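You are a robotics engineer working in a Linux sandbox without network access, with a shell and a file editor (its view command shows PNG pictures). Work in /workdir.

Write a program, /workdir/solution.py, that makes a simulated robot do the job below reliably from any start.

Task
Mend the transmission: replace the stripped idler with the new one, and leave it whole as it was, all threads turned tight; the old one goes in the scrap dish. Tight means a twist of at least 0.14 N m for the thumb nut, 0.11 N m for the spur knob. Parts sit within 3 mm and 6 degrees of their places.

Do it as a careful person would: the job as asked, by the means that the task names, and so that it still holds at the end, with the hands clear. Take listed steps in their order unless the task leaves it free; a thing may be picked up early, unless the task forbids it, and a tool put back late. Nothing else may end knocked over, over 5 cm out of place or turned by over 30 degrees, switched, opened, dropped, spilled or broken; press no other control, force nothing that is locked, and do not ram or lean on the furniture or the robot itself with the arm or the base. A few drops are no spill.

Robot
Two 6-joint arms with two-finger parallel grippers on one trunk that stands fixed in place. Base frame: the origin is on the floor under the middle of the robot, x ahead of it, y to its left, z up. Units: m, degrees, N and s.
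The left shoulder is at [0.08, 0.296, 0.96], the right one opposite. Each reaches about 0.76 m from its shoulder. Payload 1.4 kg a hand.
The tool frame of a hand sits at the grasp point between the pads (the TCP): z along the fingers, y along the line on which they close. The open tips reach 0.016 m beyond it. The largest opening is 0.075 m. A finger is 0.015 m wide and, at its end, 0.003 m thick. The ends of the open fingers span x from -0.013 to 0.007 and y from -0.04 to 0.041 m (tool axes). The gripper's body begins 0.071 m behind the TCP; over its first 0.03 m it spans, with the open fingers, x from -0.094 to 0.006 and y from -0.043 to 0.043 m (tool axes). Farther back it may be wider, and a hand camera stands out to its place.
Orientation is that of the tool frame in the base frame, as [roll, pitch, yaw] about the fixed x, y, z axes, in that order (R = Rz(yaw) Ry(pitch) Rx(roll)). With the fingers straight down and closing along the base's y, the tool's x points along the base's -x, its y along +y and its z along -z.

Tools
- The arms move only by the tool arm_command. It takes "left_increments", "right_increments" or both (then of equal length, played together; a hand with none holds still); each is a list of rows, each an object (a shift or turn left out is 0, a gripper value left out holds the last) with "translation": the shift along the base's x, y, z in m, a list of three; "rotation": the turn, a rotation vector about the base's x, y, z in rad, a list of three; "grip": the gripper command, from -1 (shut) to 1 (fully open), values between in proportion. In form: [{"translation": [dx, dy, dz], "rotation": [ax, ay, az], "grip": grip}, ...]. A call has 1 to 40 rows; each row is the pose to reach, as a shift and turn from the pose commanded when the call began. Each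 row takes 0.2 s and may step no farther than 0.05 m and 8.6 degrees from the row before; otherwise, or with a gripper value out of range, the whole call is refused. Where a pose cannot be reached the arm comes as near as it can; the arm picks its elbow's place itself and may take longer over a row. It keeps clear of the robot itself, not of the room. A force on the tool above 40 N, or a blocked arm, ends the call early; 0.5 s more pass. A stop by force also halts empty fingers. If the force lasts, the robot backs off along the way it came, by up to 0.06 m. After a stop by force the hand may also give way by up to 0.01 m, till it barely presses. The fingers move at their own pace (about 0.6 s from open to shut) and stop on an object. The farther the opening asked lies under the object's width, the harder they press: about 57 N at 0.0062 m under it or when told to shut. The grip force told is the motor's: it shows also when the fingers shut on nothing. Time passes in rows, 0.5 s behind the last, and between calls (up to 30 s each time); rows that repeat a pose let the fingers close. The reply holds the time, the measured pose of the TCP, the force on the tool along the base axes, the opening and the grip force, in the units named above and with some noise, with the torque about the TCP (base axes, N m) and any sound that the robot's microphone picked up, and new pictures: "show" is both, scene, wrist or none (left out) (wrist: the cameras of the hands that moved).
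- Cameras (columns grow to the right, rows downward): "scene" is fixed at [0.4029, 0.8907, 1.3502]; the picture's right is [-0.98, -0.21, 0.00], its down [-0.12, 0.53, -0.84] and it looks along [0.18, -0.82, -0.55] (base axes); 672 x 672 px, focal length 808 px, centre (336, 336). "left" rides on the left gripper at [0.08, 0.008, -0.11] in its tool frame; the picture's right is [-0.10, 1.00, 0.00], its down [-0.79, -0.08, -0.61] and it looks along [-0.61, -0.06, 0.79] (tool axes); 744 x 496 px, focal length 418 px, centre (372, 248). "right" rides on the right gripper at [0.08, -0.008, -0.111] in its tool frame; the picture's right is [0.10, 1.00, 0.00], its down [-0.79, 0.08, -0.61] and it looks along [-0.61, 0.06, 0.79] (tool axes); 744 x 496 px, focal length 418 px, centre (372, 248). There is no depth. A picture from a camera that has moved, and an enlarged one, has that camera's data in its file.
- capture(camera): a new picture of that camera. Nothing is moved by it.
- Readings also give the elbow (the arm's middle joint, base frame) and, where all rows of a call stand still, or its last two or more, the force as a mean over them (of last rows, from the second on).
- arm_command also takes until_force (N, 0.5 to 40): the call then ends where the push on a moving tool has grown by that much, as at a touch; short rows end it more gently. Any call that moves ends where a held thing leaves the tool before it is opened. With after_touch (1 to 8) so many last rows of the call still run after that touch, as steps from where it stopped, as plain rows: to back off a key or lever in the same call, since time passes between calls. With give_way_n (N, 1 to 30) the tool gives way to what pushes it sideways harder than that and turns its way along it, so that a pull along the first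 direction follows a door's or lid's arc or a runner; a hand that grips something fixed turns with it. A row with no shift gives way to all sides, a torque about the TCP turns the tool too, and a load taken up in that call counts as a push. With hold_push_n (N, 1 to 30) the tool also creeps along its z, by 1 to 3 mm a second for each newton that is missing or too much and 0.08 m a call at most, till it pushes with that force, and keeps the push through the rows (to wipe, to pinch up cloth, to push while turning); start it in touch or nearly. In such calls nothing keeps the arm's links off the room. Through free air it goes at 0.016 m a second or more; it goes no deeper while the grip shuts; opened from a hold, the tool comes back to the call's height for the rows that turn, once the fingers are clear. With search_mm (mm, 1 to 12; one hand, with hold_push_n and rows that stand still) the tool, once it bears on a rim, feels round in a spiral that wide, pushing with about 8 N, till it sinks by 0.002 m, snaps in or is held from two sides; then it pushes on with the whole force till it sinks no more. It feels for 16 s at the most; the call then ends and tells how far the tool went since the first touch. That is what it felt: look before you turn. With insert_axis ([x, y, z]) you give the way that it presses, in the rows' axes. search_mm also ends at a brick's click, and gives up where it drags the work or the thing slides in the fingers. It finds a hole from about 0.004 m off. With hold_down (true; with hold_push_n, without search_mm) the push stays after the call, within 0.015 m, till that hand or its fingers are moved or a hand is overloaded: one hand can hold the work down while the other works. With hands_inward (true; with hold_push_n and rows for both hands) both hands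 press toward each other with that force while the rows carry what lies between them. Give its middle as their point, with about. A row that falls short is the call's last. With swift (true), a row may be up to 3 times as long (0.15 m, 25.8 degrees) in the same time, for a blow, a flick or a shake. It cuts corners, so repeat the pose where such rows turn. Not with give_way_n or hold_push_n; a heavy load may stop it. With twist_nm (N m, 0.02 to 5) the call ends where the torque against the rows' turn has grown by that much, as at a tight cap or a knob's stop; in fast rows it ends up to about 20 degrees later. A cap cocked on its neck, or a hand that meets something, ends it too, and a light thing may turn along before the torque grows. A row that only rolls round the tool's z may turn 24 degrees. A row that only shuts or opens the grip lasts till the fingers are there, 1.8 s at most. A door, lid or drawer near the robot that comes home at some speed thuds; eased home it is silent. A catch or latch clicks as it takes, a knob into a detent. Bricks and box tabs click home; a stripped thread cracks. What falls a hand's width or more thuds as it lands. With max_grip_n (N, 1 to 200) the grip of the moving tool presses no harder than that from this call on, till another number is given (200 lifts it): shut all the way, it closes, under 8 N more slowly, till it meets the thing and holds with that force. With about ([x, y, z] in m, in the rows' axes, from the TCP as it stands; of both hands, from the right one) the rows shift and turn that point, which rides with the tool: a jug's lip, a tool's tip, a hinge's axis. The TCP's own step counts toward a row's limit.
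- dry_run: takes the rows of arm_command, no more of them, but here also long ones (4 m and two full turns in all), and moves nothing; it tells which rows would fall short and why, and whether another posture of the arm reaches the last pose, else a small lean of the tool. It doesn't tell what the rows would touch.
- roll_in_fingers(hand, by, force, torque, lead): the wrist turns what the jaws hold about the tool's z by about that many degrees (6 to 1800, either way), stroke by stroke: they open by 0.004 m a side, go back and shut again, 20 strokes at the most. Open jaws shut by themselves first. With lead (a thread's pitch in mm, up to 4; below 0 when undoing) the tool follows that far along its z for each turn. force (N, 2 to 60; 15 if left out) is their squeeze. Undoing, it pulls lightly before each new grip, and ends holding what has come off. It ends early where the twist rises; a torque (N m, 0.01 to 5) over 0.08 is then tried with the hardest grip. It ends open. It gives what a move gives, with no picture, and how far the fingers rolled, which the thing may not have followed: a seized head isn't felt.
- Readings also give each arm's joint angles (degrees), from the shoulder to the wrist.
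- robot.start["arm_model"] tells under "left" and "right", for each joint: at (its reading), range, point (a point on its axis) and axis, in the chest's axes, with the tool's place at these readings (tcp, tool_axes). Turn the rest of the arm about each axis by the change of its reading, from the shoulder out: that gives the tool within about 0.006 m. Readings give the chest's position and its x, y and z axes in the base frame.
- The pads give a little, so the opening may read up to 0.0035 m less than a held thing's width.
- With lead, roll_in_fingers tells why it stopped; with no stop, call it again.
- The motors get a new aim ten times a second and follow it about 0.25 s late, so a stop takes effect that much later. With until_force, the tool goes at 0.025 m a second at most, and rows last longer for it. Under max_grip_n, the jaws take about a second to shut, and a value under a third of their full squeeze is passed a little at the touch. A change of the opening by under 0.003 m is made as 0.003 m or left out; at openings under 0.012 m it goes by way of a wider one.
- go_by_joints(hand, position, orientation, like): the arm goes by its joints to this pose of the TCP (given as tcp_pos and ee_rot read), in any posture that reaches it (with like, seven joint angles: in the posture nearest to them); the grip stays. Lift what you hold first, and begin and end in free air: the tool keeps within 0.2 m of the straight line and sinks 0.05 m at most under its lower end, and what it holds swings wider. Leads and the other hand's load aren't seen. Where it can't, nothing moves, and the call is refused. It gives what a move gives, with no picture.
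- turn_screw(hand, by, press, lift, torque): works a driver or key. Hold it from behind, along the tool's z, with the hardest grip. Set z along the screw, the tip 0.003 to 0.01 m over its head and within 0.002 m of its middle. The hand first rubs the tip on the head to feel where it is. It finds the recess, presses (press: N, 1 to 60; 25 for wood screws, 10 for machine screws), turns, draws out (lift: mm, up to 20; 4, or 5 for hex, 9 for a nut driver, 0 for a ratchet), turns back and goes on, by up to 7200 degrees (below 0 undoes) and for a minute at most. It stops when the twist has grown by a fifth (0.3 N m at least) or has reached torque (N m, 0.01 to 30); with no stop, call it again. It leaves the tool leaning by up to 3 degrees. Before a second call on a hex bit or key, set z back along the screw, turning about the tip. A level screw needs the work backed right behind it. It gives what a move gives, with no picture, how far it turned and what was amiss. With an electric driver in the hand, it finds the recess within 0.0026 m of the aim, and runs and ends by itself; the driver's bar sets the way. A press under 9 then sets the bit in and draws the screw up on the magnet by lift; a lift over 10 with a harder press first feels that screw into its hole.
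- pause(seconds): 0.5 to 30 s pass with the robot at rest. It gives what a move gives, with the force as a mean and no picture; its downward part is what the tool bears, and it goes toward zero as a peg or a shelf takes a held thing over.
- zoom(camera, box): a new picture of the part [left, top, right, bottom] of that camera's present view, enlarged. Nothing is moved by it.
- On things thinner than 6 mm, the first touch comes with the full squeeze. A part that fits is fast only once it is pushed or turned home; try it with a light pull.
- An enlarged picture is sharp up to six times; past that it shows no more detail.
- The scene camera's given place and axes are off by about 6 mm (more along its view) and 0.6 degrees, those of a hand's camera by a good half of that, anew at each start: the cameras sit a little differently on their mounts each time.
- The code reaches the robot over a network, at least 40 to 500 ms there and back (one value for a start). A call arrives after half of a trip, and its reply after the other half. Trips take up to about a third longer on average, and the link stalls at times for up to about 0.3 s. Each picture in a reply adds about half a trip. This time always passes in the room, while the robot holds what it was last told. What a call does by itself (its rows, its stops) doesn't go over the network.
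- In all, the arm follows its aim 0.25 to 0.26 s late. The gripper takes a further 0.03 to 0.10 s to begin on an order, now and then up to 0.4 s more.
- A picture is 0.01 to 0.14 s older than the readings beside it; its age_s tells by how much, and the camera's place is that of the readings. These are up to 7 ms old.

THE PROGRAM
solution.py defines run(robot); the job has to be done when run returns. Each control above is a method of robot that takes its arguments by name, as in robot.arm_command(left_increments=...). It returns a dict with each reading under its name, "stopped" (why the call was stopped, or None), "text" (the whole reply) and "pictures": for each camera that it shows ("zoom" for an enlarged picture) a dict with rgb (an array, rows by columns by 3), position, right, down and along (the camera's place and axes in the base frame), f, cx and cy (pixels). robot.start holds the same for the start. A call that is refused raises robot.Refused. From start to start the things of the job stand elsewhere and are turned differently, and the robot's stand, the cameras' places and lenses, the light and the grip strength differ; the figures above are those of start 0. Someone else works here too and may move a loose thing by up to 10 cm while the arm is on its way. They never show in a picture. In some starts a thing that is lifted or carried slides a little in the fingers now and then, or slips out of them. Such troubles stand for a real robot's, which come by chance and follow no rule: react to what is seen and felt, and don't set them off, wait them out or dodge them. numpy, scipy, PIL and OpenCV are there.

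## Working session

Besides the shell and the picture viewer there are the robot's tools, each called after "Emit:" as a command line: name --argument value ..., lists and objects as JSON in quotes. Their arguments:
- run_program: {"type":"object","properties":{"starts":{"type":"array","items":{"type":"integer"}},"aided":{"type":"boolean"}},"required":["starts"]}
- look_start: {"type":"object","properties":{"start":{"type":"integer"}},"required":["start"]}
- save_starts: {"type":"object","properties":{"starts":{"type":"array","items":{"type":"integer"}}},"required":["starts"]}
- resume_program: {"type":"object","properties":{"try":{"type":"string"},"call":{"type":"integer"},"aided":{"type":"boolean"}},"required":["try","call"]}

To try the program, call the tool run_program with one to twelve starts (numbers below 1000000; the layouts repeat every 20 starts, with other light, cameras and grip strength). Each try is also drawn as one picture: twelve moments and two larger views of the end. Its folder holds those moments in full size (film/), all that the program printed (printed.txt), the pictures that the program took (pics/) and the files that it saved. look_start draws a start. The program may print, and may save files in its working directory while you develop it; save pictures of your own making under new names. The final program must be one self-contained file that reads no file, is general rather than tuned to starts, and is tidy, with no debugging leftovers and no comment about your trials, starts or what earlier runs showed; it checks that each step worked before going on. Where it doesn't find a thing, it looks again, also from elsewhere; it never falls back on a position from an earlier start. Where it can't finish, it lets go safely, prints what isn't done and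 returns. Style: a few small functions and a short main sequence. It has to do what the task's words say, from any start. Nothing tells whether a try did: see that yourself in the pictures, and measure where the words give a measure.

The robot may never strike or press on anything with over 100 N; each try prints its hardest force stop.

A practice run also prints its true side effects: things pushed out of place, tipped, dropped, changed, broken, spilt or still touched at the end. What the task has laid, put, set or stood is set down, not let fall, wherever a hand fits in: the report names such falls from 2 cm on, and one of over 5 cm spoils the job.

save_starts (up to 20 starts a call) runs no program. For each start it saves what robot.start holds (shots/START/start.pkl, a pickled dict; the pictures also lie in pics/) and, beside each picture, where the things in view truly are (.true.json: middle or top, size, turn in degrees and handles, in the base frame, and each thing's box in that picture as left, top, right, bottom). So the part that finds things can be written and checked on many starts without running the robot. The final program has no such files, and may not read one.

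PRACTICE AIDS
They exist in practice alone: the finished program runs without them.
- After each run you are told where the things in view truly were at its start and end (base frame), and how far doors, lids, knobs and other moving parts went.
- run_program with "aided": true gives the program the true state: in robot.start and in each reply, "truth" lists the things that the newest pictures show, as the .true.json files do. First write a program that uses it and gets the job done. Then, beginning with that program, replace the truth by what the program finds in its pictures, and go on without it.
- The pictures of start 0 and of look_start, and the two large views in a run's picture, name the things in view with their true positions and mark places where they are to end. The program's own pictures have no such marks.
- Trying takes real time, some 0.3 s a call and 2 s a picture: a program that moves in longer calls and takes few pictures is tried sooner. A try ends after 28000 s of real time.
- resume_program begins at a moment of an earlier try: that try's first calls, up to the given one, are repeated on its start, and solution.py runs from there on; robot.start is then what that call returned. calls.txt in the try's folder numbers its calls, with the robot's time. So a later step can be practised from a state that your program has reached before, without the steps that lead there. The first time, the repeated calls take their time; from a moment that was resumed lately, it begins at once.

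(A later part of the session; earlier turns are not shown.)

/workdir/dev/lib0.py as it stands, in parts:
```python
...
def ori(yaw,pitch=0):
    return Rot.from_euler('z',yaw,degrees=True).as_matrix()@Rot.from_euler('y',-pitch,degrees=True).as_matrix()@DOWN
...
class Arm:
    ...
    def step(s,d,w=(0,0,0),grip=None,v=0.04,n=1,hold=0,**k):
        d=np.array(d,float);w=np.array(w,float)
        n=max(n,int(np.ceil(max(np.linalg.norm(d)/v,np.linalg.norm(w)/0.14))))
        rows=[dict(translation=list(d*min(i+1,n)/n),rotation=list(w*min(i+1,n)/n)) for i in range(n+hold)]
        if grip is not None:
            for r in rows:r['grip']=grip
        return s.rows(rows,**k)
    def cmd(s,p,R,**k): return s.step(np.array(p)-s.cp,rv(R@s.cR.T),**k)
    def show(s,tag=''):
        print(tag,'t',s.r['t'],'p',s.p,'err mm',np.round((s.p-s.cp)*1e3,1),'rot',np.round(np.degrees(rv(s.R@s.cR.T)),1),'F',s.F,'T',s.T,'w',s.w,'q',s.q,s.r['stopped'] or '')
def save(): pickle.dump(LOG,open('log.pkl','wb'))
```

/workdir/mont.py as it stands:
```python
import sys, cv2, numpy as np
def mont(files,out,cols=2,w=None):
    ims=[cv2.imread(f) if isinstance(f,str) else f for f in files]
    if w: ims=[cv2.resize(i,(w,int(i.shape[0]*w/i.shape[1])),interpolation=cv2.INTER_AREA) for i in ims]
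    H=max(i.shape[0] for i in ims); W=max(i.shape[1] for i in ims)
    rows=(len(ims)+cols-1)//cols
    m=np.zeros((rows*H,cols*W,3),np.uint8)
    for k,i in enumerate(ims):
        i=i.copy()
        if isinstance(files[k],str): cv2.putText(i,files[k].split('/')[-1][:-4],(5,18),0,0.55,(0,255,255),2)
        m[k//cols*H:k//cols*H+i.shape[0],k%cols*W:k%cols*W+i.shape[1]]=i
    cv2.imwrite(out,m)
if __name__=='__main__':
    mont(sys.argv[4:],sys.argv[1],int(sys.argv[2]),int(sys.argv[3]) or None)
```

```bash
cd /workdir; ls runs; cat runs/003*/printed.txt; ls runs/003*/ runs/003*/pics
```

```text
002_start2
003_start9
a t 1.4 p [0.407  0.2045 0.9159] err mm [-3.   2.5  0.9] rot [ 0.2 -0.  -0.1] F [-4.5  0.4 -1.1] T [ 0.03  0.04 -0.08] w 0.075 q [13.8 30.1 81.  69.  90.2 13.8] 
t: 1.4
left_tcp_pos: [0.407, 0.2045, 0.9159]
left_ee_rot: [179.8, 0.0, 179.9]
left_wrist_force: [-4.5, 0.4, -1.1]
left_ft_torque: [0.03, 0.04, -0.08]
left_grip_width: 0.075
left_grasp_force: 0.1
left_joint angles: [13.8, 30.1, 0.0, 81.0, 69.0, 90.2, 13.8]
left_elbow: [0.208, 0.2639, 1.1881]
right_tcp_pos: [0.2726, -0.013, 0.9864]
right_ee_rot: [179.6, 0.0, -179.8]
right_wrist_force: [0.1, -0.1, 0.3]
right_ft_torque: [-0.04, -0.04, 0.03]
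right_grip_width: 0.075
right_grasp_force: 0.1
right_joint angles: [48.1, 25.4, 0.0, 72.0, 82.4, 89.7, 47.9]
right_elbow: [0.1489, -0.2012, 1.199]
left joints allow a turn about the tool's z of: [130.0, -100.0]
chest position: [0.0, -0.0, 0.9599]
chest axes: [[1.0, 0.0, 0.0], [0.0, 1.0, 0.0], [0.0, 0.0, 1.0]]
dict_keys(['stopped', 'text', 't', 'left_tcp_pos', 'left_ee_rot', 'left_wrist_force', 'left_ft_torque', 'left_grip_width', 'left_grasp_force', 'left_joint angles', 'left_elbow', 'right_tcp_pos', 'right_ee_rot', 'right_wrist_force', 'right_ft_torque', 'right_grip_width', 'right_grasp_force', 'right_joint angles', 'right_elbow', "left joints allow a turn about the tool's z of", 'chest position', 'chest axes', 'truth', 'pictures'])
m t 3.2 p [0.4096 0.2016 0.8742] err mm [-0.4 -0.4 -0.8] rot [-0.   0.3  0.1] F [ 5.7 -1.1 -0.2] T [ 0.01  0.12 -0.06] w 0.075 q [ 16.4  16.  110.7  34.3  95.5  15.5] 
m t 4.6 p [0.4488 0.2013 0.876 ] err mm [-1.2 -0.7  1. ] rot [ 0.1 -0.3  0.2] F [-6.6  0.8 -0.7] T [ 0.   -0.14  0.  ] w 0.075 q [12.9 41.3 72.1 66.4 90.1 13.1] 
m t 6.0 p [0.4105 0.2696 0.845 ] err mm [ 0.5 -2.4  0. ] rot [0.1 0.2 0. ] F [ 5.6 -1.  -0.4] T [-0.03  0.12  0.06] w 0.075 q [  5.2  16.3 117.8  26.2  91.9   4.9] 
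m t 8.0 p [0.4103 0.2719 0.8464] err mm [ 0.3 -0.1  1.4] rot [ 0.1 -0.5  0.2] F [-3.7 -0.8 -0.3] T [-0.02 -0.07  0.08] w 0.075 q [  3.   17.3 115.7  31.4  76.9 -40.1] 
m t 11.1 p [0.4103 0.272  0.8458] err mm [0.3 0.  0.8] rot [-0.1 -0.5 -0. ] F [-6.5  3.2 -1.5] T [-0.04 -0.09 -0.09] w 0.075 q [  6.4  17.7 115.2  32.6 104.3  44.6] 
m t 12.7 p [0.4088 0.1286 0.8471] err mm [-1.2 -3.4  2.1] rot [-0.2 -0.3 -0. ] F [-5.   3.2 -0.2] T [-0.07 -0.02 -0.04] w 0.075 q [ 28.3  27.3 100.6  44.1 108.5  67. ] 
m t 16.1 p [0.41   0.1299 0.8461] err mm [ 0.  -2.1  1.1] rot [ 0.  -0.6 -0.2] F [ 0.9 -0.6  0.2] T [0.05 0.02 0.04] w 0.075 q [ 24.7  24.  106.4  32.6  78.9 -33.8] 
m t 18.5 p [0.4103 0.132  0.8457] err mm [0.3 0.  0.7] rot [-0.4 -0.1 -0.2] F [ 4.  -1.3 -0.3] T [ 0.01  0.12 -0.06] w 0.075 q [ 26.5  23.6 107.2  30.9  98.4  25. ] 
pause t 21.3 p [0.4103 0.132  0.8455] err mm [0.3 0.  0.5] rot [-0.5 -0.1 -0.3] F [-0.8  0.3 -0.6] T [-0.04 -0.01 -0.01] w 0.075 q [ 26.5  23.6 107.2  30.9  98.4  25. ] 
t: 21.3
left_tcp_pos: [0.4103, 0.132, 0.8455]
left_ee_rot: [-179.5, 20.1, 179.9]
left_wrist_force: [-0.8, 0.3, -0.6]
left_mean force: [-0.84, 0.65, 0.08]
left_ft_torque: [-0.04, -0.01, -0.01]
left_grip_width: 0.075
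left_grasp_force: 0.0
left_joint angles: [26.5, 23.6, 0.0, 107.2, 30.9, 98.4, 25.0]
left_elbow: [0.173, 0.244, 1.2021]
right_tcp_pos: [0.2726, -0.013, 0.9864]
right_ee_rot: [179.6, 0.0, -179.8]
right_wrist_force: [-0.2, 0.3, -1.1]
right_mean force: [-0.06, 0.04, -0.14]
right_ft_torque: [0.01, 0.0, -0.04]
right_grip_width: 0.075
right_grasp_force: 0.0
right_joint angles: [48.1, 25.4, 0.0, 71.9, 82.4, 89.7, 47.9]
right_elbow: [0.1489, -0.2012, 1.199]
chest position: [0.0, -0.0, 0.9599]
chest axes: [[1.0, 0.0, 0.0], [0.0, 1.0, 0.0], [0.0, 0.0, 1.0]]
0 1 t 22.3 p [0.4109 0.132  0.8453] err mm [-1.1  0.   0.3] rot [-0.5  0.  -0.3] F [-2.   1.  -0.3] T [ 0.   -0.03 -0.02] w 0.075 q [ 26.4  23.8 107.   30.9  98.3  24.9] 
0 1 t 23.2 p [0.4129 0.1319 0.8468] err mm [-1.1 -0.1  1.8] rot [-0.6 -0.3 -0.1] F [-1.   0.8  0. ] T [-0.06 -0.03  0.01] w 0.075 q [ 26.3  23.8 106.6  31.   98.3  24.9] 
0 1 t 24.1 p [0.4149 0.1316 0.8459] err mm [-1.1 -0.4  0.9] rot [-0.5 -0.2 -0.1] F [-1.9  0.5 -1.2] T [ 0.   -0.02  0.02] w 0.075 q [ 26.2  24.3 106.2  31.1  98.3  24.9] 
0 1 t 25.0 p [0.4169 0.1302 0.8457] err mm [-1.1 -1.8  0.7] rot [-0.6 -0.3 -0.1] F [-4.2  3.   0.5] T [-0.08 -0.04 -0.02] w 0.075 q [ 26.3  24.7 105.6  31.1  98.3  24.9] 
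0 1 t 25.9 p [0.4192 0.1309 0.8461] err mm [-0.8 -1.1  1.1] rot [-0.6 -0.4 -0.1] F [-2.1  0.4 -0.4] T [ 0.   -0.03  0.01] w 0.075 q [ 26.1  25.  105.1  31.2  98.3  24.7] 
0 1 t 26.8 p [0.4214 0.1304 0.8459] err mm [-0.6 -1.6  0.9] rot [-0.6 -0.3 -0.1] F [-5.3  1.7 -1.4] T [-0.06 -0.04  0.03] w 0.075 q [ 26.   25.4 104.5  31.4  98.3  24.6] 
0 -1 t 27.7 p [0.421  0.1299 0.8463] err mm [ 1.  -2.1  1.3] rot [-0.6 -0.4 -0.1] F [0.5 0.3 0. ] T [-0.02 -0.02  0.03] w 0.075 q [ 26.1  25.3 104.5  31.4  98.3  24.7] 
0 -1 t 28.6 p [0.418  0.13   0.8446] err mm [ 0.  -2.  -0.4] rot [-0.3  0.  -0.2] F [-1.4  1.7 -1. ] T [-0.09 -0.05 -0.03] w 0.075 q [ 26.2  25.3 105.   31.4  98.4  24.7] 
0 -1 t 29.5 p [0.4151 0.1323 0.8419] err mm [-0.9  0.3 -3.1] rot [-0.2  0.4 -0.2] F [ 3.8 -2.5  0.1] T [ 0.    0.08 -0.01] w 0.075 q [ 26.1  25.2 105.7  31.3  98.3  24.7] 
0 -1 t 30.4 p [0.4138 0.1319 0.8429] err mm [-0.2 -0.1 -2.1] rot [-0.2  0.3 -0.3] F [ 1.9 -0.8 -0.3] T [ 0.02  0.   -0.02] w 0.075 q [ 26.3  24.9 105.9  31.3  98.4  24.8] 
0 -1 t 31.4 p [0.4116 0.1328 0.8426] err mm [-0.4  0.8 -2.4] rot [-0.1  0.5 -0.2] F [ 1.4 -1.8 -0.7] T [ 0.04  0.03 -0.04] w 0.075 q [ 26.3  24.6 106.4  31.3  98.3  24.8] 
0 -1 t 32.3 p [0.41   0.1331 0.843 ] err mm [ 0.   1.1 -2. ] rot [-0.1  0.5 -0.2] F [ 3.2 -0.5 -2.1] T [-0.05 -0.07 -0.08] w 0.075 q [ 26.4  24.3 106.8  31.2  98.4  24.9] 
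1 1 t 33.2 p [0.4091 0.1337 0.8432] err mm [-0.9 -0.3 -1.8] rot [-0.1  0.4 -0.2] F [-3.9  2.6 -0.5] T [-0.05 -0.03 -0.05] w 0.075 q [ 26.4  24.  107.2  31.1  98.5  24.9] 
1 1 t 34.1 p [0.4097 0.1353 0.8434] err mm [-0.3 -0.7 -1.6] rot [ 0.   0.4 -0.1] F [ 0.2 -0.1 -0.3] T [-0.05  0.03  0.02] w 0.075 q [ 26.1  23.9 107.2  31.1  98.5  24.8] 
1 1 t 35.0 p [0.4096 0.1368 0.8434] err mm [-0.4 -1.2 -1.6] rot [ 0.1  0.4 -0.1] F [ 1.5 -1.2  0.5] T [-0.01  0.02  0.  ] w 0.075 q [ 26.   23.8 107.4  31.1  98.5  24.6] 
1 1 t 35.9 p [0.4086 0.1393 0.8427] err mm [-1.4 -0.7 -2.3] rot [ 0.2  0.6 -0. ] F [ 1.5 -1.2 -1. ] T [0.04 0.03 0.  ] w 0.075 q [ 25.7  23.6 107.8  31.   98.5  24.4] 
1 1 t 36.8 p [0.4084 0.1417 0.8423] err mm [-1.6 -0.3 -2.7] rot [0.3 0.5 0.1] F [ 1.6 -1.2  0.3] T [0.03 0.01 0.06] w 0.075 q [ 25.5  23.5 108.2  30.7  98.5  24.1] 
1 1 t 37.7 p [0.4093 0.1438 0.8429] err mm [-0.7 -0.2 -2.1] rot [0.3 0.4 0.1] F [ 2.2 -0.9  0. ] T [-0.03  0.04  0.03] w 0.075 q [ 25.1  23.3 108.3  30.7  98.5  23.8] 
1 -1 t 38.6 p [0.4089 0.1429 0.8428] err mm [-1.1  0.9 -2.2] rot [ 0.3  0.4 -0.1] F [-0.2  0.2 -1.4] T [ 0.01  0.03 -0.05] w 0.075 q [ 25.3  23.3 108.2  30.7  98.5  23.9] 
1 -1 t 39.5 p [0.4085 0.1418 0.843 ] err mm [-1.5  1.8 -2. ] rot [ 0.3  0.4 -0.1] F [-0.7  1.6 -0.5] T [ 0.01  0.01 -0.02] w 0.075 q [ 25.5  23.3 108.2  30.7  98.5  24. ] 
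1 -1 t 40.4 p [0.4079 0.1401 0.843 ] err mm [-2.1  2.1 -2. ] rot [ 0.2  0.4 -0.1] F [ 0.2  0.4 -0.7] T [-0.02 -0.04 -0.02] w 0.075 q [ 25.7  23.3 108.2  30.7  98.5  24.2] 
1 -1 t 41.3 p [0.41   0.1377 0.8449] err mm [ 0.   1.7 -0.1] rot [ 0.  -0.  -0.1] F [-0.8  1.6 -0.7] T [-0.01  0.01  0.  ] w 0.075 q [ 25.9  23.3 107.8  30.7  98.5  24.4] 
1 -1 t 42.2 p [0.4103 0.1352 0.8455] err mm [0.3 1.2 0.5] rot [-0.2 -0.1 -0.2] F [-1.5  1.9 -0.8] T [-0.04 -0.03  0.01] w 0.075 q [ 26.1  23.4 107.5  30.8  98.5  24.6] 
1 -1 t 43.1 p [0.4102 0.1326 0.8467] err mm [0.2 0.6 1.7] rot [-0.3 -0.2 -0.2] F [-1.5  1.2  0. ] T [-0.02  0.   -0.01] w 0.075 q [ 26.5  23.4 107.2  31.   98.6  24.9] 
2 1 t 44.0 p [0.4113 0.1322 0.8485] err mm [1.3 0.2 1.5] rot [-0.3 -0.2 -0.2] F [-1.5  2.3 -1.1] T [-0.03 -0.04 -0.05] w 0.075 q [ 26.5  23.5 106.7  31.5  98.6  24.9] 
2 1 t 44.9 p [0.4111 0.1326 0.8485] err mm [ 1.1  0.6 -0.5] rot [-0.2 -0.1 -0.2] F [-1.4  1.2  0.4] T [-0.07 -0.04 -0.01] w 0.075 q [ 26.5  23.5 106.7  31.6  98.6  24.9] 
2 1 t 45.8 p [0.4103 0.1324 0.8496] err mm [ 0.3  0.4 -1.4] rot [-0.1  0.1 -0.2] F [-1.  -0.4 -0.2] T [-0.06  0.   -0.03] w 0.075 q [ 26.5  23.5 106.4  32.1  98.6  24.9] 
2 1 t 46.8 p [0.4093 0.1331 0.8498] err mm [-0.7  1.1 -3.2] rot [ 0.   0.4 -0.2] F [-0.2  0.6 -1.6] T [-0.03 -0.04 -0.02] w 0.075 q [ 26.5  23.5 106.2  32.6  98.6  24.9] 
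2 1 t 47.6 p [0.4103 0.1334 0.8515] err mm [ 0.3  1.4 -3.5] rot [0.  0.4 0. ] F [ 2.3 -1.8 -0.6] T [0.04 0.03 0.03] w 0.075 q [ 26.4  23.4 105.9  33.   98.5  25. ] 
2 1 t 48.6 p [0.4085 0.1325 0.8532] err mm [-1.5  0.5 -3.8] rot [ 0.1  0.5 -0.2] F [ 2.3 -0.7 -3.4] T [-0.1  -0.1  -0.05] w 0.075 q [ 26.6  23.1 105.9  33.4  98.6  25.1] 
2 -1 t 49.5 p [0.4091 0.1328 0.8527] err mm [-0.9  0.8 -2.3] rot [ 0.1  0.5 -0.2] F [-0.5  0.  -0.6] T [ 0.   -0.02 -0.02] w 0.075 q [ 26.5  23.2 105.9  33.3  98.6  25. ] 
2 -1 t 50.4 p [0.4098 0.1325 0.8527] err mm [-0.2  0.5 -0.3] rot [ 0.   0.3 -0.2] F [0.5 0.9 0.6] T [-0.01  0.03  0.02] w 0.075 q [ 26.5  23.2 105.9  33.1  98.6  25. ] 
2 -1 t 51.3 p [0.4092 0.132  0.8516] err mm [-0.8  0.   0.6] rot [-0.1  0.3 -0.2] F [ 0.2 -0.6  1. ] T [ 0.    0.08 -0.04] w 0.075 q [ 26.6  23.2 106.1  32.8  98.6  25.1] 
2 -1 t 52.2 p [0.4108 0.1324 0.8517] err mm [0.8 0.4 2.7] rot [-0.2  0.  -0.2] F [ 3.1 -1.7  1.1] T [0.04 0.13 0.01] w 0.075 q [ 26.5  23.3 106.2  32.5  98.6  25. ] 
2 -1 t 53.1 p [0.4104 0.1323 0.8495] err mm [0.4 0.3 2.5] rot [-0.2 -0.  -0.1] F [-2.3  1.5  0.9] T [ 0.02  0.14 -0.02] w 0.075 q [ 26.5  23.4 106.5  32.   98.6  25. ] 
2 -1 t 54.0 p [0.4104 0.1319 0.8479] err mm [ 0.4 -0.1  2.9] rot [-0.2  0.  -0.2] F [-0.1 -0.2  0.6] T [ 0.02  0.04 -0.04] w 0.075 q [ 26.6  23.6 106.7  31.6  98.6  25.1] 
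grip t 55.1 p [0.4099 0.1325 0.8464] err mm [-0.1  0.5  1.4] rot [-0.3  0.  -0.2] F [-0.4  0.3  0.9] T [ 0.03  0.04 -0.01] w 0.038 q [ 26.5  23.6 107.   31.2  98.5  25. ] 
grip t 56.4 p [0.4102 0.1326 0.8464] err mm [0.2 0.6 1.4] rot [-0.3 -0.1 -0.1] F [-0.6 -0.3  0.9] T [0.05 0.03 0.02] w 0.023 q [ 26.5  23.6 107.1  31.2  98.5  25. ] 
grip t 57.6 p [0.4102 0.1326 0.8464] err mm [0.2 0.6 1.4] rot [-0.3 -0.1 -0.1] F [ 0.9  0.  -0.4] T [-0.01 -0.04 -0.02] w 0.0 q [ 26.5  23.6 107.1  31.2  98.5  25. ] 
runs/003_start9/:
calls.txt
film
film.png
log.pkl
pics
printed.txt
solution.py

runs/003_start9/pics:
000_left.json
000_left.png
000_right.json
000_right.png
000_scene.json
000_scene.png
001_left.json
001_left.png
001_scene.json
001_scene.png
002_left.json
002_left.png
003_left.json
003_left.png
004_left.json
004_left.png
005_left.json
005_left.png
007_left.json
007_left.png
008_left.json
008_left.png
009_left.json
009_left.png
011_left.json
011_left.png
056_left.json
056_left.png
057_left.json
057_left.png
058_left.json
058_left.png
```

```bash
cd /workdir; python3 mont.py pics/m.png 3 0 runs/003*/pics/0{01,02,03,04,05,07,08,09,11,56,57,58}_left.png
```

```text
(no output)
```

View /workdir/pics/m.png

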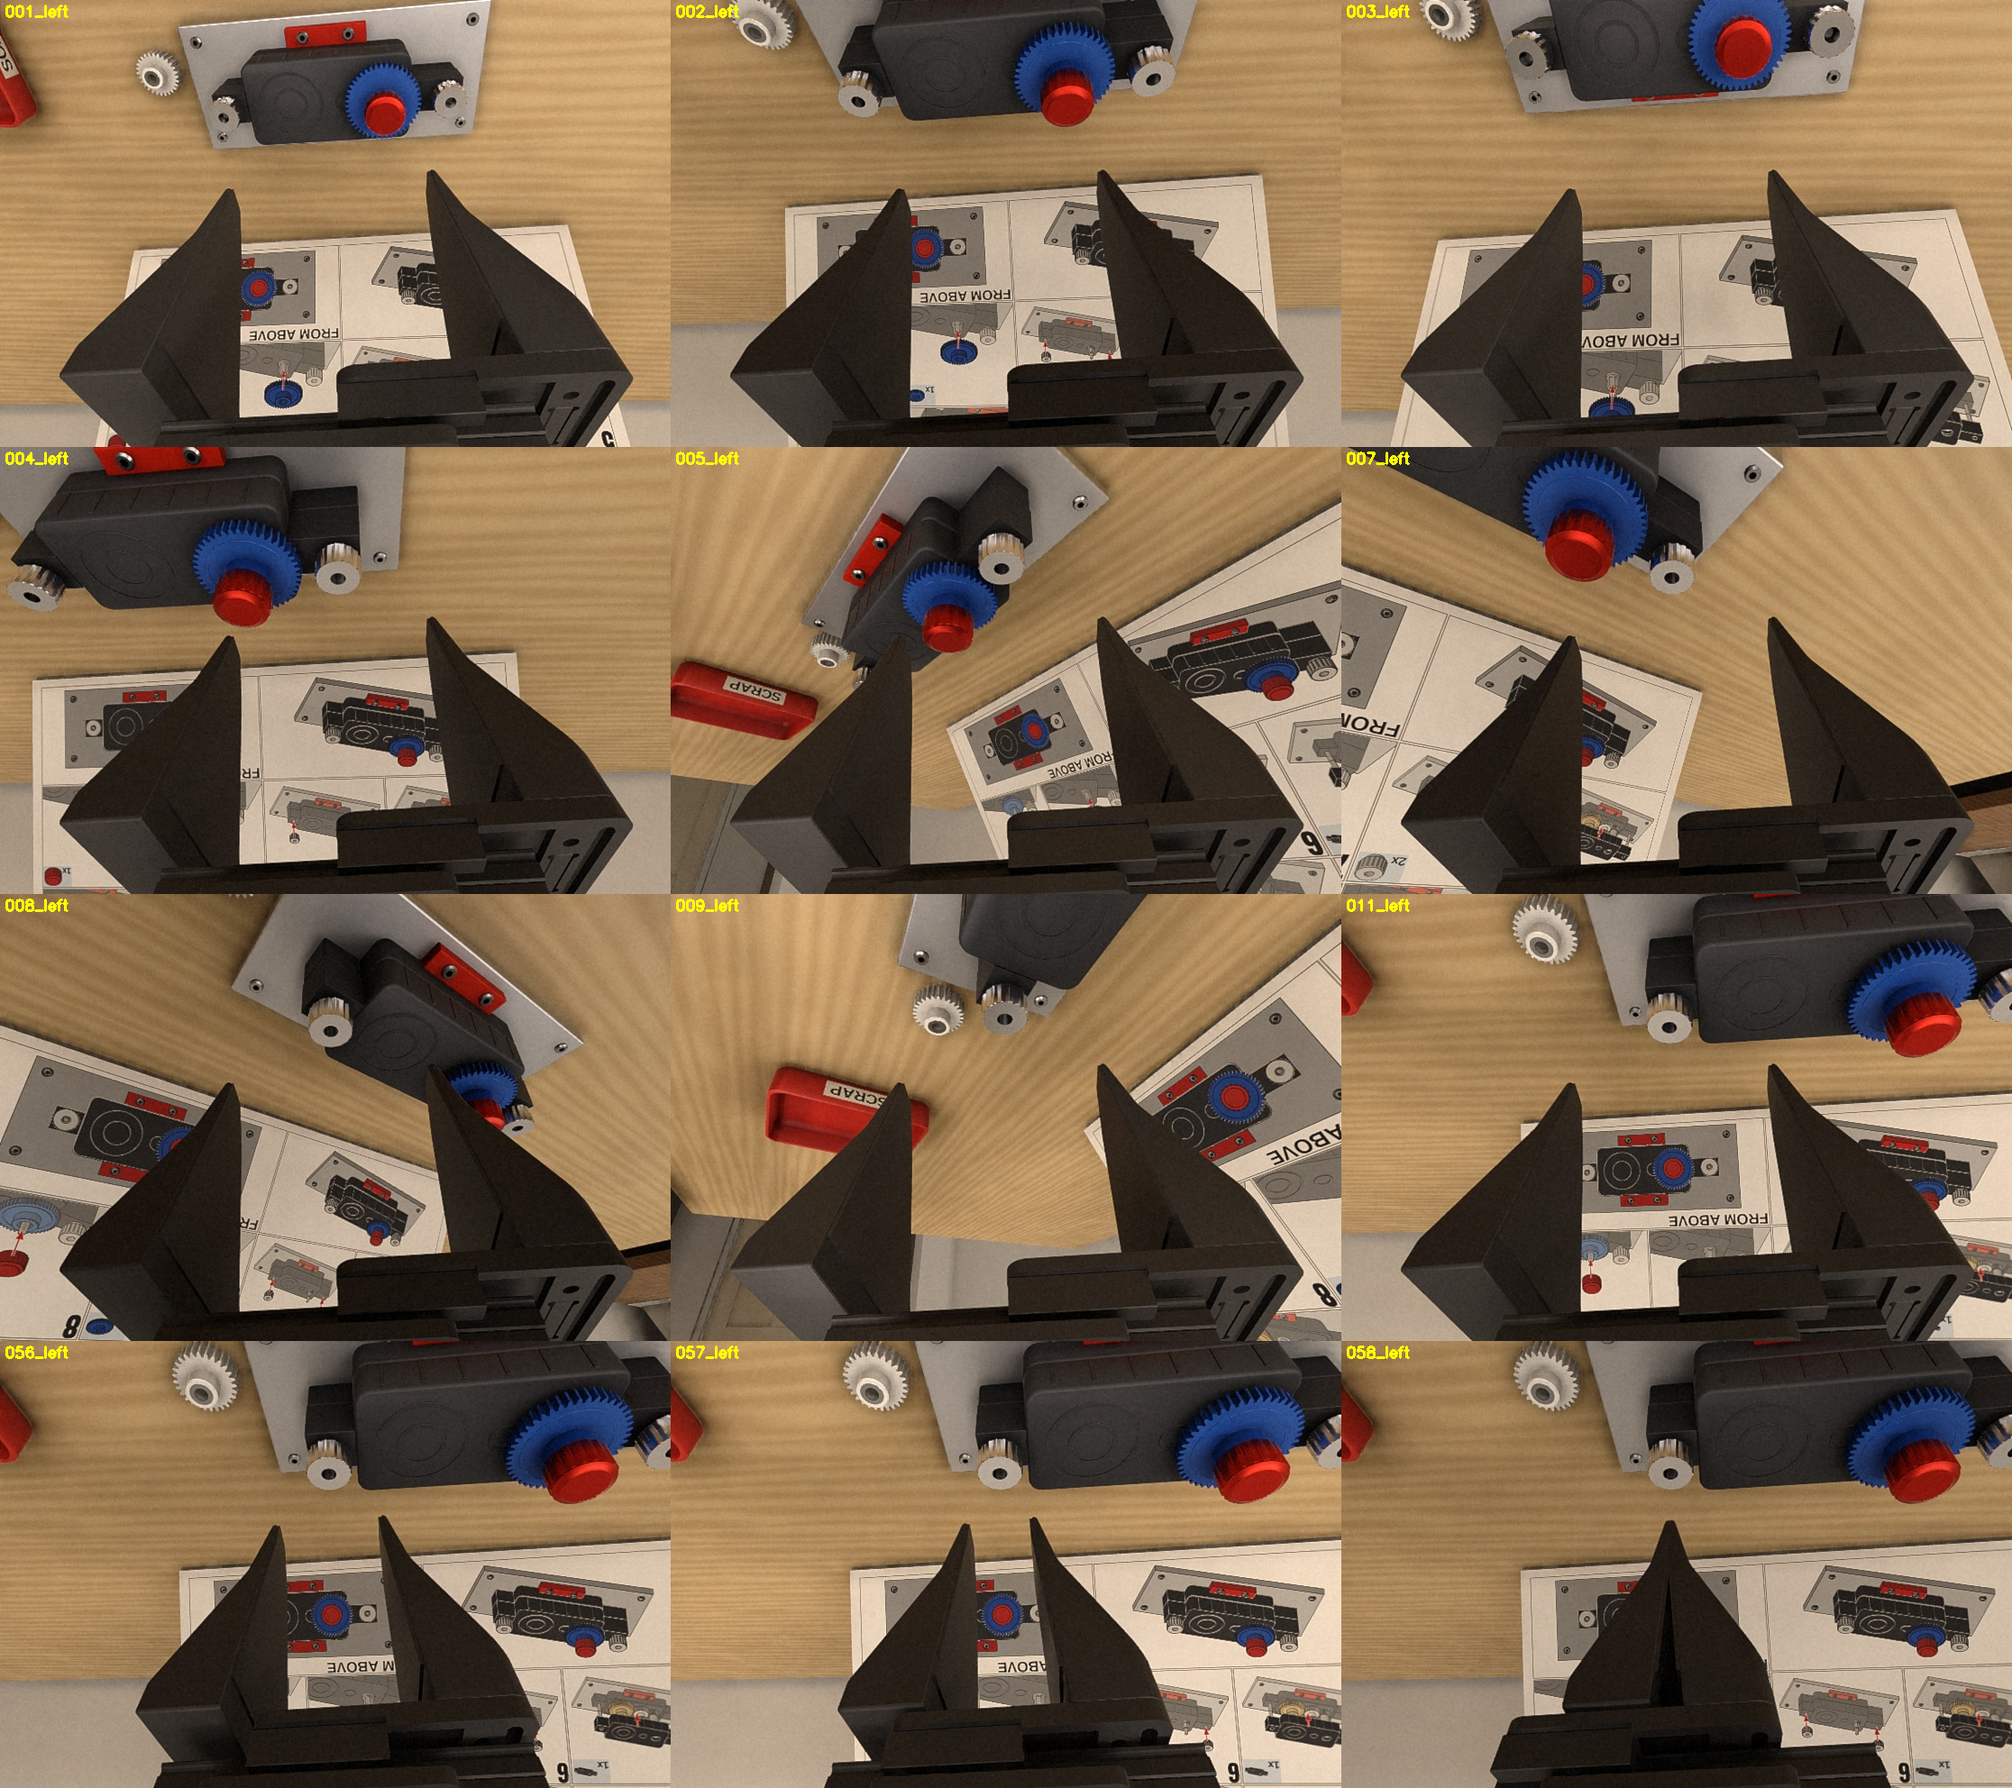

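```bash
cd /workdir; cat > dev/e2.py <<'EOF'
def run(robot):
    T={t['name']:t for t in robot.start['truth']}
    c=np.array(T['transmission cover']['centre'])
    A=Arm(robot,'left')
    for off,yaw,pitch in [((-0.06,0,0.12),0,0),((-0.08,0,0.06),0,25),((-0.03,0.05,0.09),-60,10),((-0.03,-0.05,0.09),60,10)]:
        A.cmd(c+off,ori(yaw,pitch),show='wrist',hold=2); A.show('m')
        robot.zoom(camera='left',box=[124,0,620,330])
    for g in (1,0,-1):
        A.step([0,0,0],grip=g,hold=4)
    A.cmd(c+(-0.1,0.2,0.1),ori(0,0),hold=2)
    for g in (-1,-0.4,1):
        A.step([0,0,0],grip=g,hold=4,show='wrist')
        robot.zoom(camera='left',box=[232,160,512,346])
    save()
EOF
cat dev/lib0.py dev/e2.py > solution.py; cat > cfg.txt <<'EOF'
EOF
rm cfg.txt
```

```text
(no output)
```

Emit:
run_program --starts '[3]' --aided true

```text
start 3: the program ran to its end; ended at 28 s after 18 calls; force stops 0; side effects: none; picture: runs/004_start3/film.png
truly, at the start (base frame, m): idler middle [0.337, 0.302, 0.749], turned -113.0 degrees; transmission cover middle [0.51, 0.202, 0.775], turned -90.0 degrees; spur gear middle [0.51, 0.232, 0.796], turned -90.0 degrees; thumb nut middle [0.51, 0.272, 0.793], turned -90.0 degrees; thumb nut middle [0.51, 0.132, 0.793], turned -90.0 degrees; spur knob middle [0.51, 0.232, 0.81], turned -90.0 degrees; gear scrap top [0.498, -0.032, 0.744], turned 52.0 degrees; scrap dish middle [0.498, -0.032, 0.752], turned 52.0 degrees
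truly, at the end (base frame, m): idler middle [0.337, 0.302, 0.749], turned -113.0 degrees; transmission cover middle [0.51, 0.202, 0.775], turned -90.0 degrees; spur gear middle [0.51, 0.232, 0.796], turned -90.0 degrees; thumb nut middle [0.51, 0.272, 0.793], turned -90.0 degrees; thumb nut middle [0.51, 0.132, 0.793], turned -90.0 degrees; spur knob middle [0.51, 0.232, 0.81], turned -90.0 degrees; gear scrap top [0.498, -0.032, 0.744], turned 52.0 degrees; scrap dish middle [0.498, -0.032, 0.752], turned 52.0 degrees; leaflet middle [0.764, 0.196, 0.873], turned -99.0 degrees
m t 2.0 p [0.4471 0.2034 0.8967] err mm [-2.9  1.4  1.7] rot [-0.2  0.3 -0.1] F [-2.5 -0.2 -0.4] T [-0.02  0.03 -0.04] w 0.075 q [12.5 40.5 68.6 71.1 89.7 12.4] 
m t 4.3 p [0.4299 0.2007 0.8328] err mm [-0.1 -1.3 -2.2] rot [-0.1  0.4 -0. ] F [ 2.1 -0.4 -0.3] T [-0.01  0.03 -0.04] w 0.075 q [ 16.2  20.6 116.   19.6  96.6  14.8] 
m t 7.4 p [0.4799 0.2509 0.8657] err mm [-0.1 -1.1  0.7] rot [ 0.1 -0.5  0.1] F [-2.5  0.1 -0.3] T [ 0.02 -0.02  0.01] w 0.075 q [  8.3  36.4  81.5  55.4  82.3 -51.3] 
m t 11.9 p [0.4798 0.1524 0.8661] err mm [-0.2  0.4  1.1] rot [-0.2  0.1 -0.1] F [-1.8  0.7  0.1] T [ 0.   -0.01  0.01] w 0.075 q [17.5 42.1 71.9 63.9 99.5 77.1]
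```

```bash
cd /workdir; ls runs/004*/pics/*.png; python3 mont.py pics/m.png 2 0 runs/004*/pics/*_zoom.png
```

```text
runs/004_start3/pics/000_left.png
runs/004_start3/pics/000_right.png
runs/004_start3/pics/000_scene.png
runs/004_start3/pics/001_left.png
runs/004_start3/pics/002_zoom.png
runs/004_start3/pics/003_left.png
runs/004_start3/pics/004_zoom.png
runs/004_start3/pics/005_left.png
runs/004_start3/pics/007_zoom.png
runs/004_start3/pics/008_left.png
runs/004_start3/pics/009_zoom.png
runs/004_start3/pics/016_left.png
runs/004_start3/pics/017_zoom.png
runs/004_start3/pics/018_left.png
runs/004_start3/pics/019_zoom.png
runs/004_start3/pics/020_left.png
runs/004_start3/pics/022_zoom.png
```

View /workdir/pics/m.png

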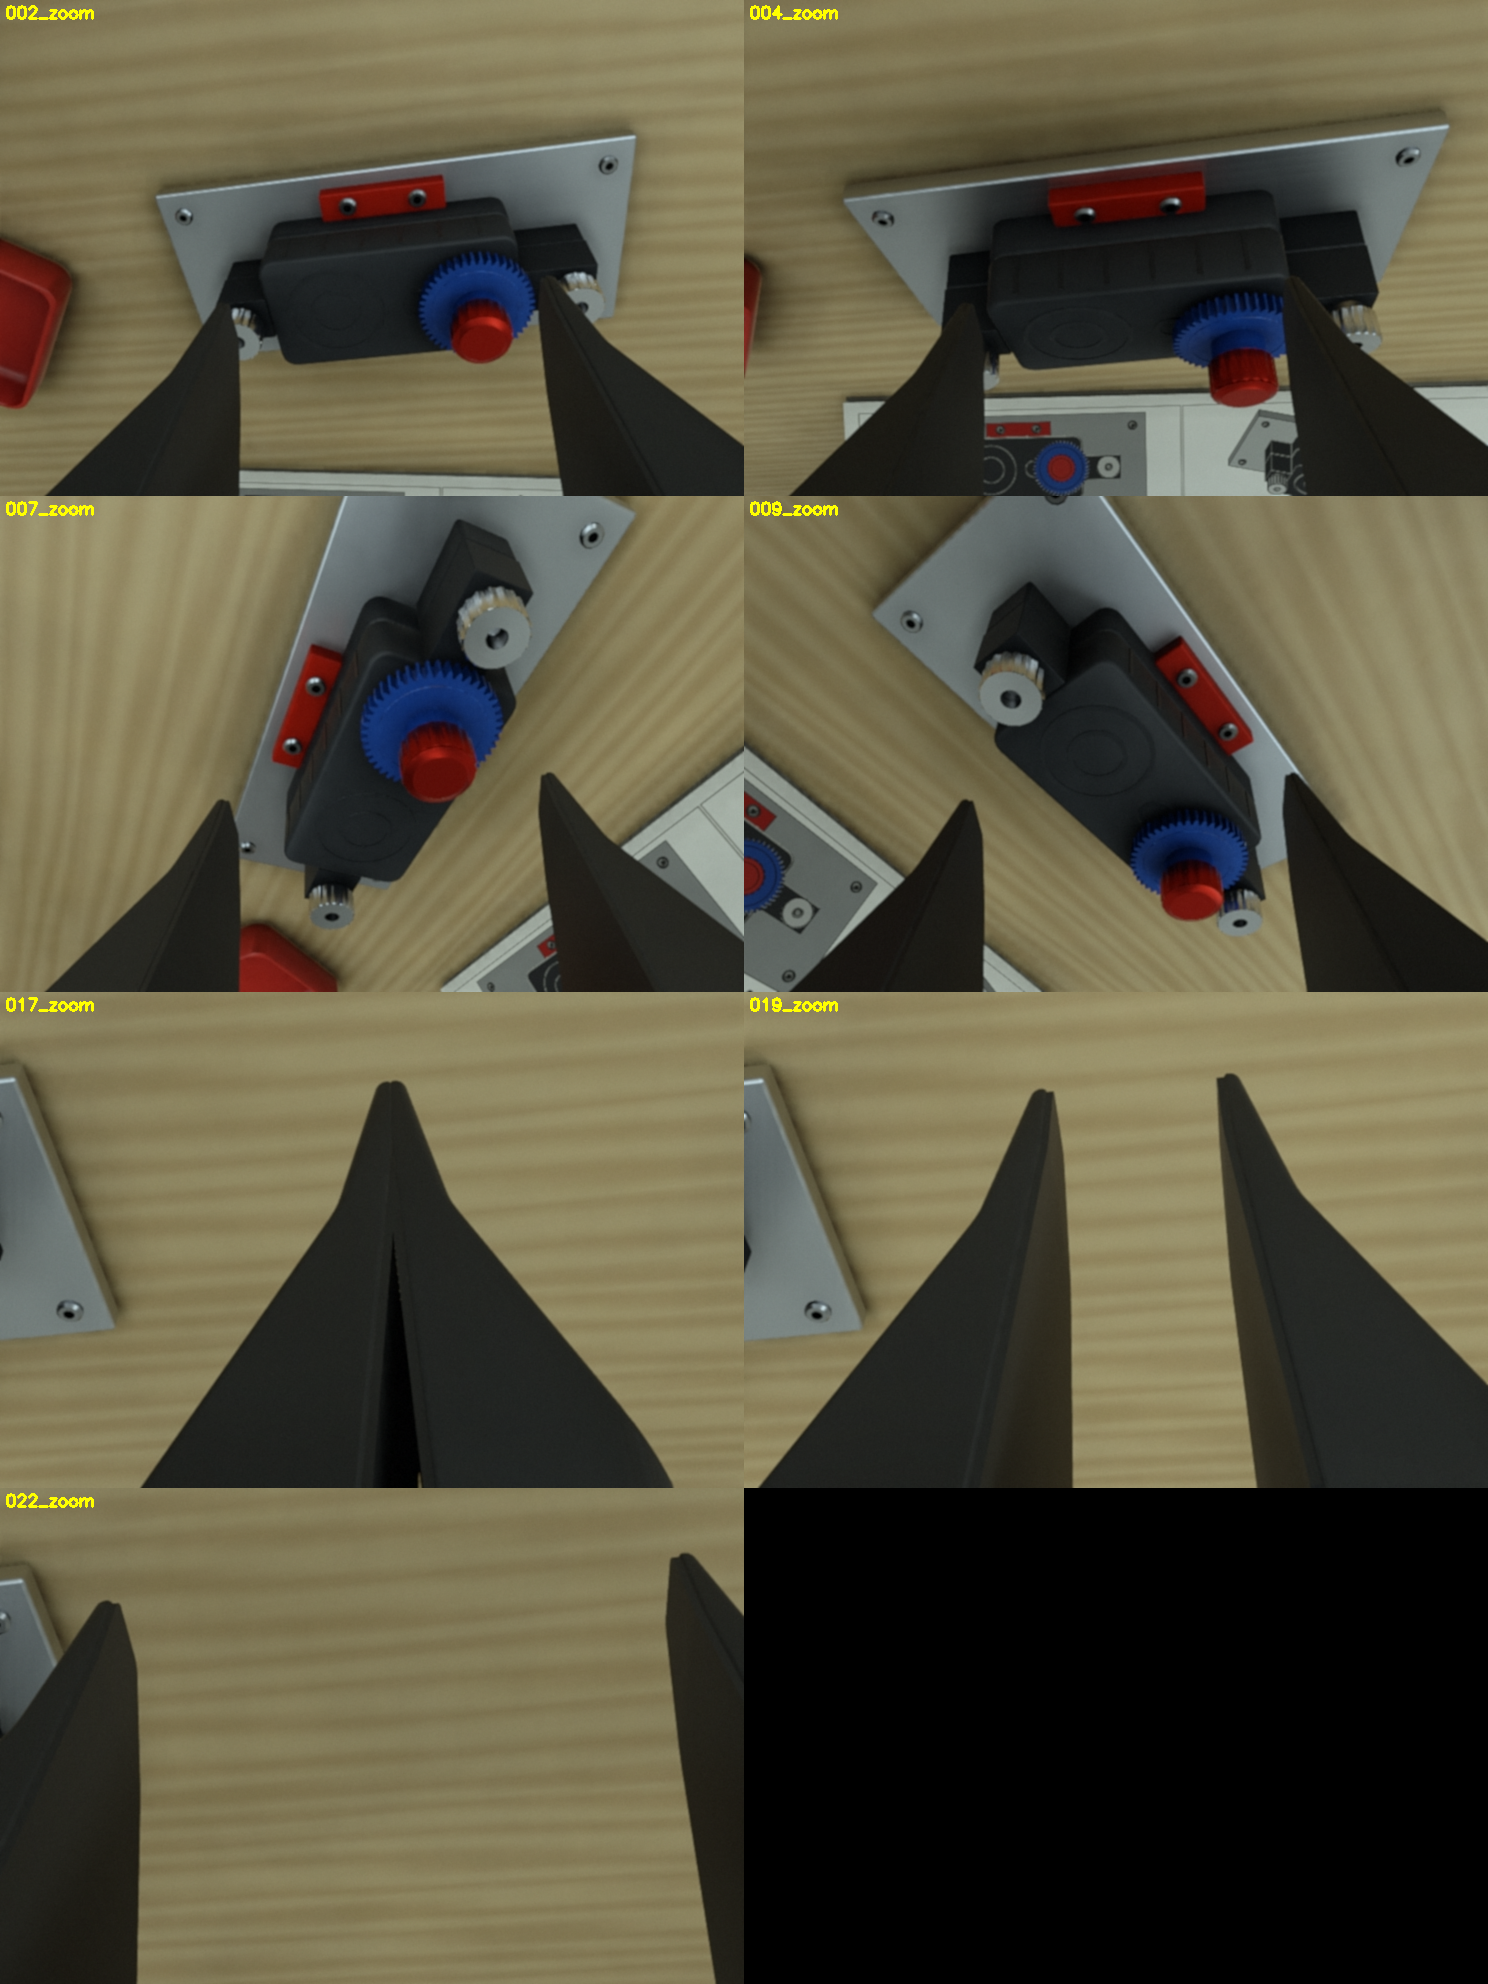

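```bash
cd /workdir; cat > dev/io.py <<'EOF'
EOF
rm dev/io.py; cat > dev/pio.py <<'EOF'
import json,cv2,numpy as np,glob
def load(f):
    f=glob.glob(f)[0] if '*' in f else f
    f=f[:-4] if f.endswith('.png') else f
    d=json.load(open(f+'.json'))
    for k in ('position','right','down','along'): d[k]=np.array(d[k])
    d['rgb']=cv2.imread(f+'.png')[...,::-1].copy(); d['name']=f
    return d
EOF
cat > dev/ba.py <<'EOF'
import sys; sys.path.insert(0,'dev')
from pio import *
from scipy.optimize import least_squares
from scipy.spatial.transform import Rotation as Rot
np.set_printoptions(precision=2,suppress=True,linewidth=160)
obs={'002':{'c--':(157,196),'c-+':(635,136),'c++':(612,316),'s--':(184,217),'s-+':(608,165),'k--':(348,207),'k-+':(417,198),'knob':(482,339),'n+':(582,306)},
'004':{'c--':(101,199),'c-+':(704,126),'s--':(138,219),'s-+':(664,157),'k--':(341,216),'k-+':(427,205),'knob':(499,391)},
'007':{'s++':(592,39),'c++':(634,18),'n+':(497,141),'n-':(331,420),'k-+':(315,190),'k--':(292,250),'s--':(247,352),'knob':(440,276)},
'009':{'s+-':(167,125),'c+-':(130,118),'n-':(267,203),'n+':(496,427),'k--':(443,182),'k-+':(484,236),'knob':(447,404)}}
P={k:load(f'runs/004_start3/pics/{k}_zoom.png') for k in obs}
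G=np.array([0.51,0.202,0.74])
def pt(n,m):
    if n=='knob': return np.array([0,30,77.])
    if n[0]=='n': return np.array([0,70*(1 if n[1]=='+' else -1),61.])
    i='csk'.index(n[0]); a=m[i*3:i*3+3]
    return np.array([a[0]*(1 if n[1]=='+' else -1),a[1]*(1 if n[2]=='+' else -1)+m[9]*(i<2)+m[10]*(i==2),a[2]])
def res(x):
    m=x[:11];r=[]
    for i,(k,o) in enumerate(obs.items()):
        p=P[k];e=x[11+6*i:17+6*i]
        R=Rot.from_rotvec(e[:3]).as_matrix()@np.c_[p['right'],p['down'],p['along']];t=(p['position']-G)*1e3+e[3:]
        for n,uv in o.items():
            c=(pt(n,m)-t)@R; r+=[p['f']*c[0]/c[2]+p['cx']-uv[0]-.5,p['f']*c[1]/c[2]+p['cy']-uv[1]-.5]
    return np.array(r)
s=least_squares(res,np.r_[50,100,6,40,90,8,35,12,14,0,0,np.zeros(24)])
print(s.x[:11],np.abs(s.fun).max(),s.fun.std())
for i in range(4): e=s.x[11+6*i:17+6*i]; print(np.degrees(e[:3]),e[3:])
EOF
python3 dev/ba.py
```

```text
[ 45.17 103.95   6.85  34.98  94.02   9.37  34.69  15.11  18.19  -2.51  -5.28] 2.7760200267824757 0.7487934434967141
[-1.29 -1.11 -2.13] [-3.27  1.85  5.53]
[-0.38 -6.68 -2.4 ] [-21.68   1.54 -10.31]
[-0.49 -1.77 -2.12] [-3.17  0.38  5.88]
[-1.5  -1.69 -2.62] [-9.48 -1.04  9.08]
```

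```bash
cd /workdir; cat > dev/e3.py <<'EOF'
def run(robot):
    T={t['name']:t for t in robot.start['truth']}
    c=np.array(T['transmission cover']['centre'])
    p=robot.start['pictures']['scene']
    def box(P,r):
        d=P-p['position'];z=d@p['along'];u=p['cx']+p['f']*(d@p['right'])/z;v=p['cy']+p['f']*(d@p['down'])/z;h=p['f']*r/z
        return [int(u-h),int(v-h),int(u-h)+int(2*h),int(v-h)+int(2*h)]
    robot.zoom(camera='scene',box=box(c-[0,0,0.01],0.115))
EOF
cat dev/lib0.py dev/e3.py > solution.py
```

```text
(no output)
```

Emit:
run_program --starts '[10,15,17,1]' --aided true

```text
start 10: the program ran to its end; ended at 0 s after 1 calls; force stops 0; side effects: none; picture: runs/005_start10/film.png
truly, at the start (base frame, m): idler middle [0.545, -0.096, 0.749], turned -59.0 degrees; transmission cover middle [0.51, 0.052, 0.775], turned -90.0 degrees; spur gear middle [0.51, 0.082, 0.796], turned -90.0 degrees; thumb nut middle [0.51, 0.122, 0.793], turned -90.0 degrees; thumb nut middle [0.51, -0.018, 0.793], turned -90.0 degrees; spur knob middle [0.51, 0.082, 0.81], turned -90.0 degrees; scrap dish middle [0.534, -0.265, 0.752], turned -66.0 degrees
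truly, at the end (base frame, m): idler middle [0.545, -0.096, 0.749], turned -59.0 degrees; transmission cover middle [0.51, 0.052, 0.775], turned -90.0 degrees; spur gear middle [0.51, 0.082, 0.796], turned -90.0 degrees; thumb nut middle [0.51, 0.122, 0.793], turned -90.0 degrees; thumb nut middle [0.51, -0.018, 0.793], turned -90.0 degrees; spur knob middle [0.51, 0.082, 0.81], turned -90.0 degrees; scrap dish middle [0.534, -0.265, 0.752], turned -66.0 degrees

start 15: the program ran to its end; ended at 0 s after 1 calls; force stops 0; side effects: none; picture: runs/005_start15/film.png
truly, at the start (base frame, m): idler middle [0.319, 0.121, 0.749], turned 6.0 degrees; transmission cover middle [0.41, 0.252, 0.775], turned -90.0 degrees; spur gear middle [0.41, 0.282, 0.796], turned -90.0 degrees; thumb nut middle [0.41, 0.322, 0.793], turned -90.0 degrees; thumb nut middle [0.41, 0.182, 0.793], turned -90.0 degrees; spur knob middle [0.41, 0.282, 0.81], turned -90.0 degrees; gear scrap top [0.341, -0.007, 0.744], turned -100.0 degrees; scrap dish middle [0.341, -0.007, 0.752], turned -100.0 degrees; leaflet middle [0.669, 0.292, 0.873], turned -109.0 degrees
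truly, at the end (base frame, m): idler middle [0.319, 0.121, 0.749], turned 6.0 degrees; transmission cover middle [0.41, 0.252, 0.775], turned -90.0 degrees; spur gear middle [0.41, 0.282, 0.796], turned -90.0 degrees; thumb nut middle [0.41, 0.322, 0.793], turned -90.0 degrees; thumb nut middle [0.41, 0.182, 0.793], turned -90.0 degrees; spur knob middle [0.41, 0.282, 0.81], turned -90.0 degrees; gear scrap top [0.341, -0.007, 0.744], turned -100.0 degrees; scrap dish middle [0.341, -0.007, 0.752], turned -100.0 degrees; leaflet middle [0.669, 0.292, 0.873], turned -109.0 degrees

start 17: the program ran to its end; ended at 0 s after 1 calls; force stops 0; side effects: none; picture: runs/005_start17/film.png
truly, at the start (base frame, m): idler middle [0.475, -0.024, 0.749], turned 135.0 degrees; transmission cover middle [0.41, 0.152, 0.775], turned -90.0 degrees; spur gear middle [0.41, 0.182, 0.796], turned -90.0 degrees; thumb nut middle [0.41, 0.222, 0.793], turned -90.0 degrees; thumb nut middle [0.41, 0.082, 0.793], turned -90.0 degrees; spur knob middle [0.41, 0.182, 0.81], turned -90.0 degrees; gear scrap top [0.33, -0.097, 0.744], turned -86.0 degrees; scrap dish middle [0.33, -0.097, 0.752], turned -86.0 degrees
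truly, at the end (base frame, m): idler middle [0.475, -0.024, 0.749], turned 135.0 degrees; transmission cover middle [0.41, 0.152, 0.775], turned -90.0 degrees; spur gear middle [0.41, 0.182, 0.796], turned -90.0 degrees; thumb nut middle [0.41, 0.222, 0.793], turned -90.0 degrees; thumb nut middle [0.41, 0.082, 0.793], turned -90.0 degrees; spur knob middle [0.41, 0.182, 0.81], turned -90.0 degrees; gear scrap top [0.33, -0.097, 0.744], turned -86.0 degrees; scrap dish middle [0.33, -0.097, 0.752], turned -86.0 degrees

start 1: the program ran to its end; ended at 0 s after 1 calls; force stops 0; side effects: none; picture: runs/005_start1/film.png
truly, at the start (base frame, m): idler middle [0.286, 0.04, 0.749], turned -134.0 degrees; transmission cover middle [0.41, 0.102, 0.775], turned -90.0 degrees; spur gear middle [0.41, 0.132, 0.796], turned -90.0 degrees; thumb nut middle [0.41, 0.172, 0.793], turned -90.0 degrees; thumb nut middle [0.41, 0.032, 0.793], turned -90.0 degrees; spur knob middle [0.41, 0.132, 0.81], turned -90.0 degrees; gear scrap top [0.442, -0.207, 0.744], turned -76.0 degrees; scrap dish middle [0.442, -0.207, 0.752], turned -76.0 degrees
truly, at the end (base frame, m): idler middle [0.286, 0.04, 0.749], turned -134.0 degrees; transmission cover middle [0.41, 0.102, 0.775], turned -90.0 degrees; spur gear middle [0.41, 0.132, 0.796], turned -90.0 degrees; thumb nut middle [0.41, 0.172, 0.793], turned -90.0 degrees; thumb nut middle [0.41, 0.032, 0.793], turned -90.0 degrees; spur knob middle [0.41, 0.132, 0.81], turned -90.0 degrees; gear scrap top [0.442, -0.207, 0.744], turned -76.0 degrees; scrap dish middle [0.442, -0.207, 0.752], turned -76.0 degrees
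```

```bash
cd /workdir; ls runs; python3 mont.py pics/m.png 2 0 runs/00[5-8]*/pics/*_zoom.png
```

```text
002_start2
003_start9
004_start3
005_start1
005_start10
005_start15
005_start17
```

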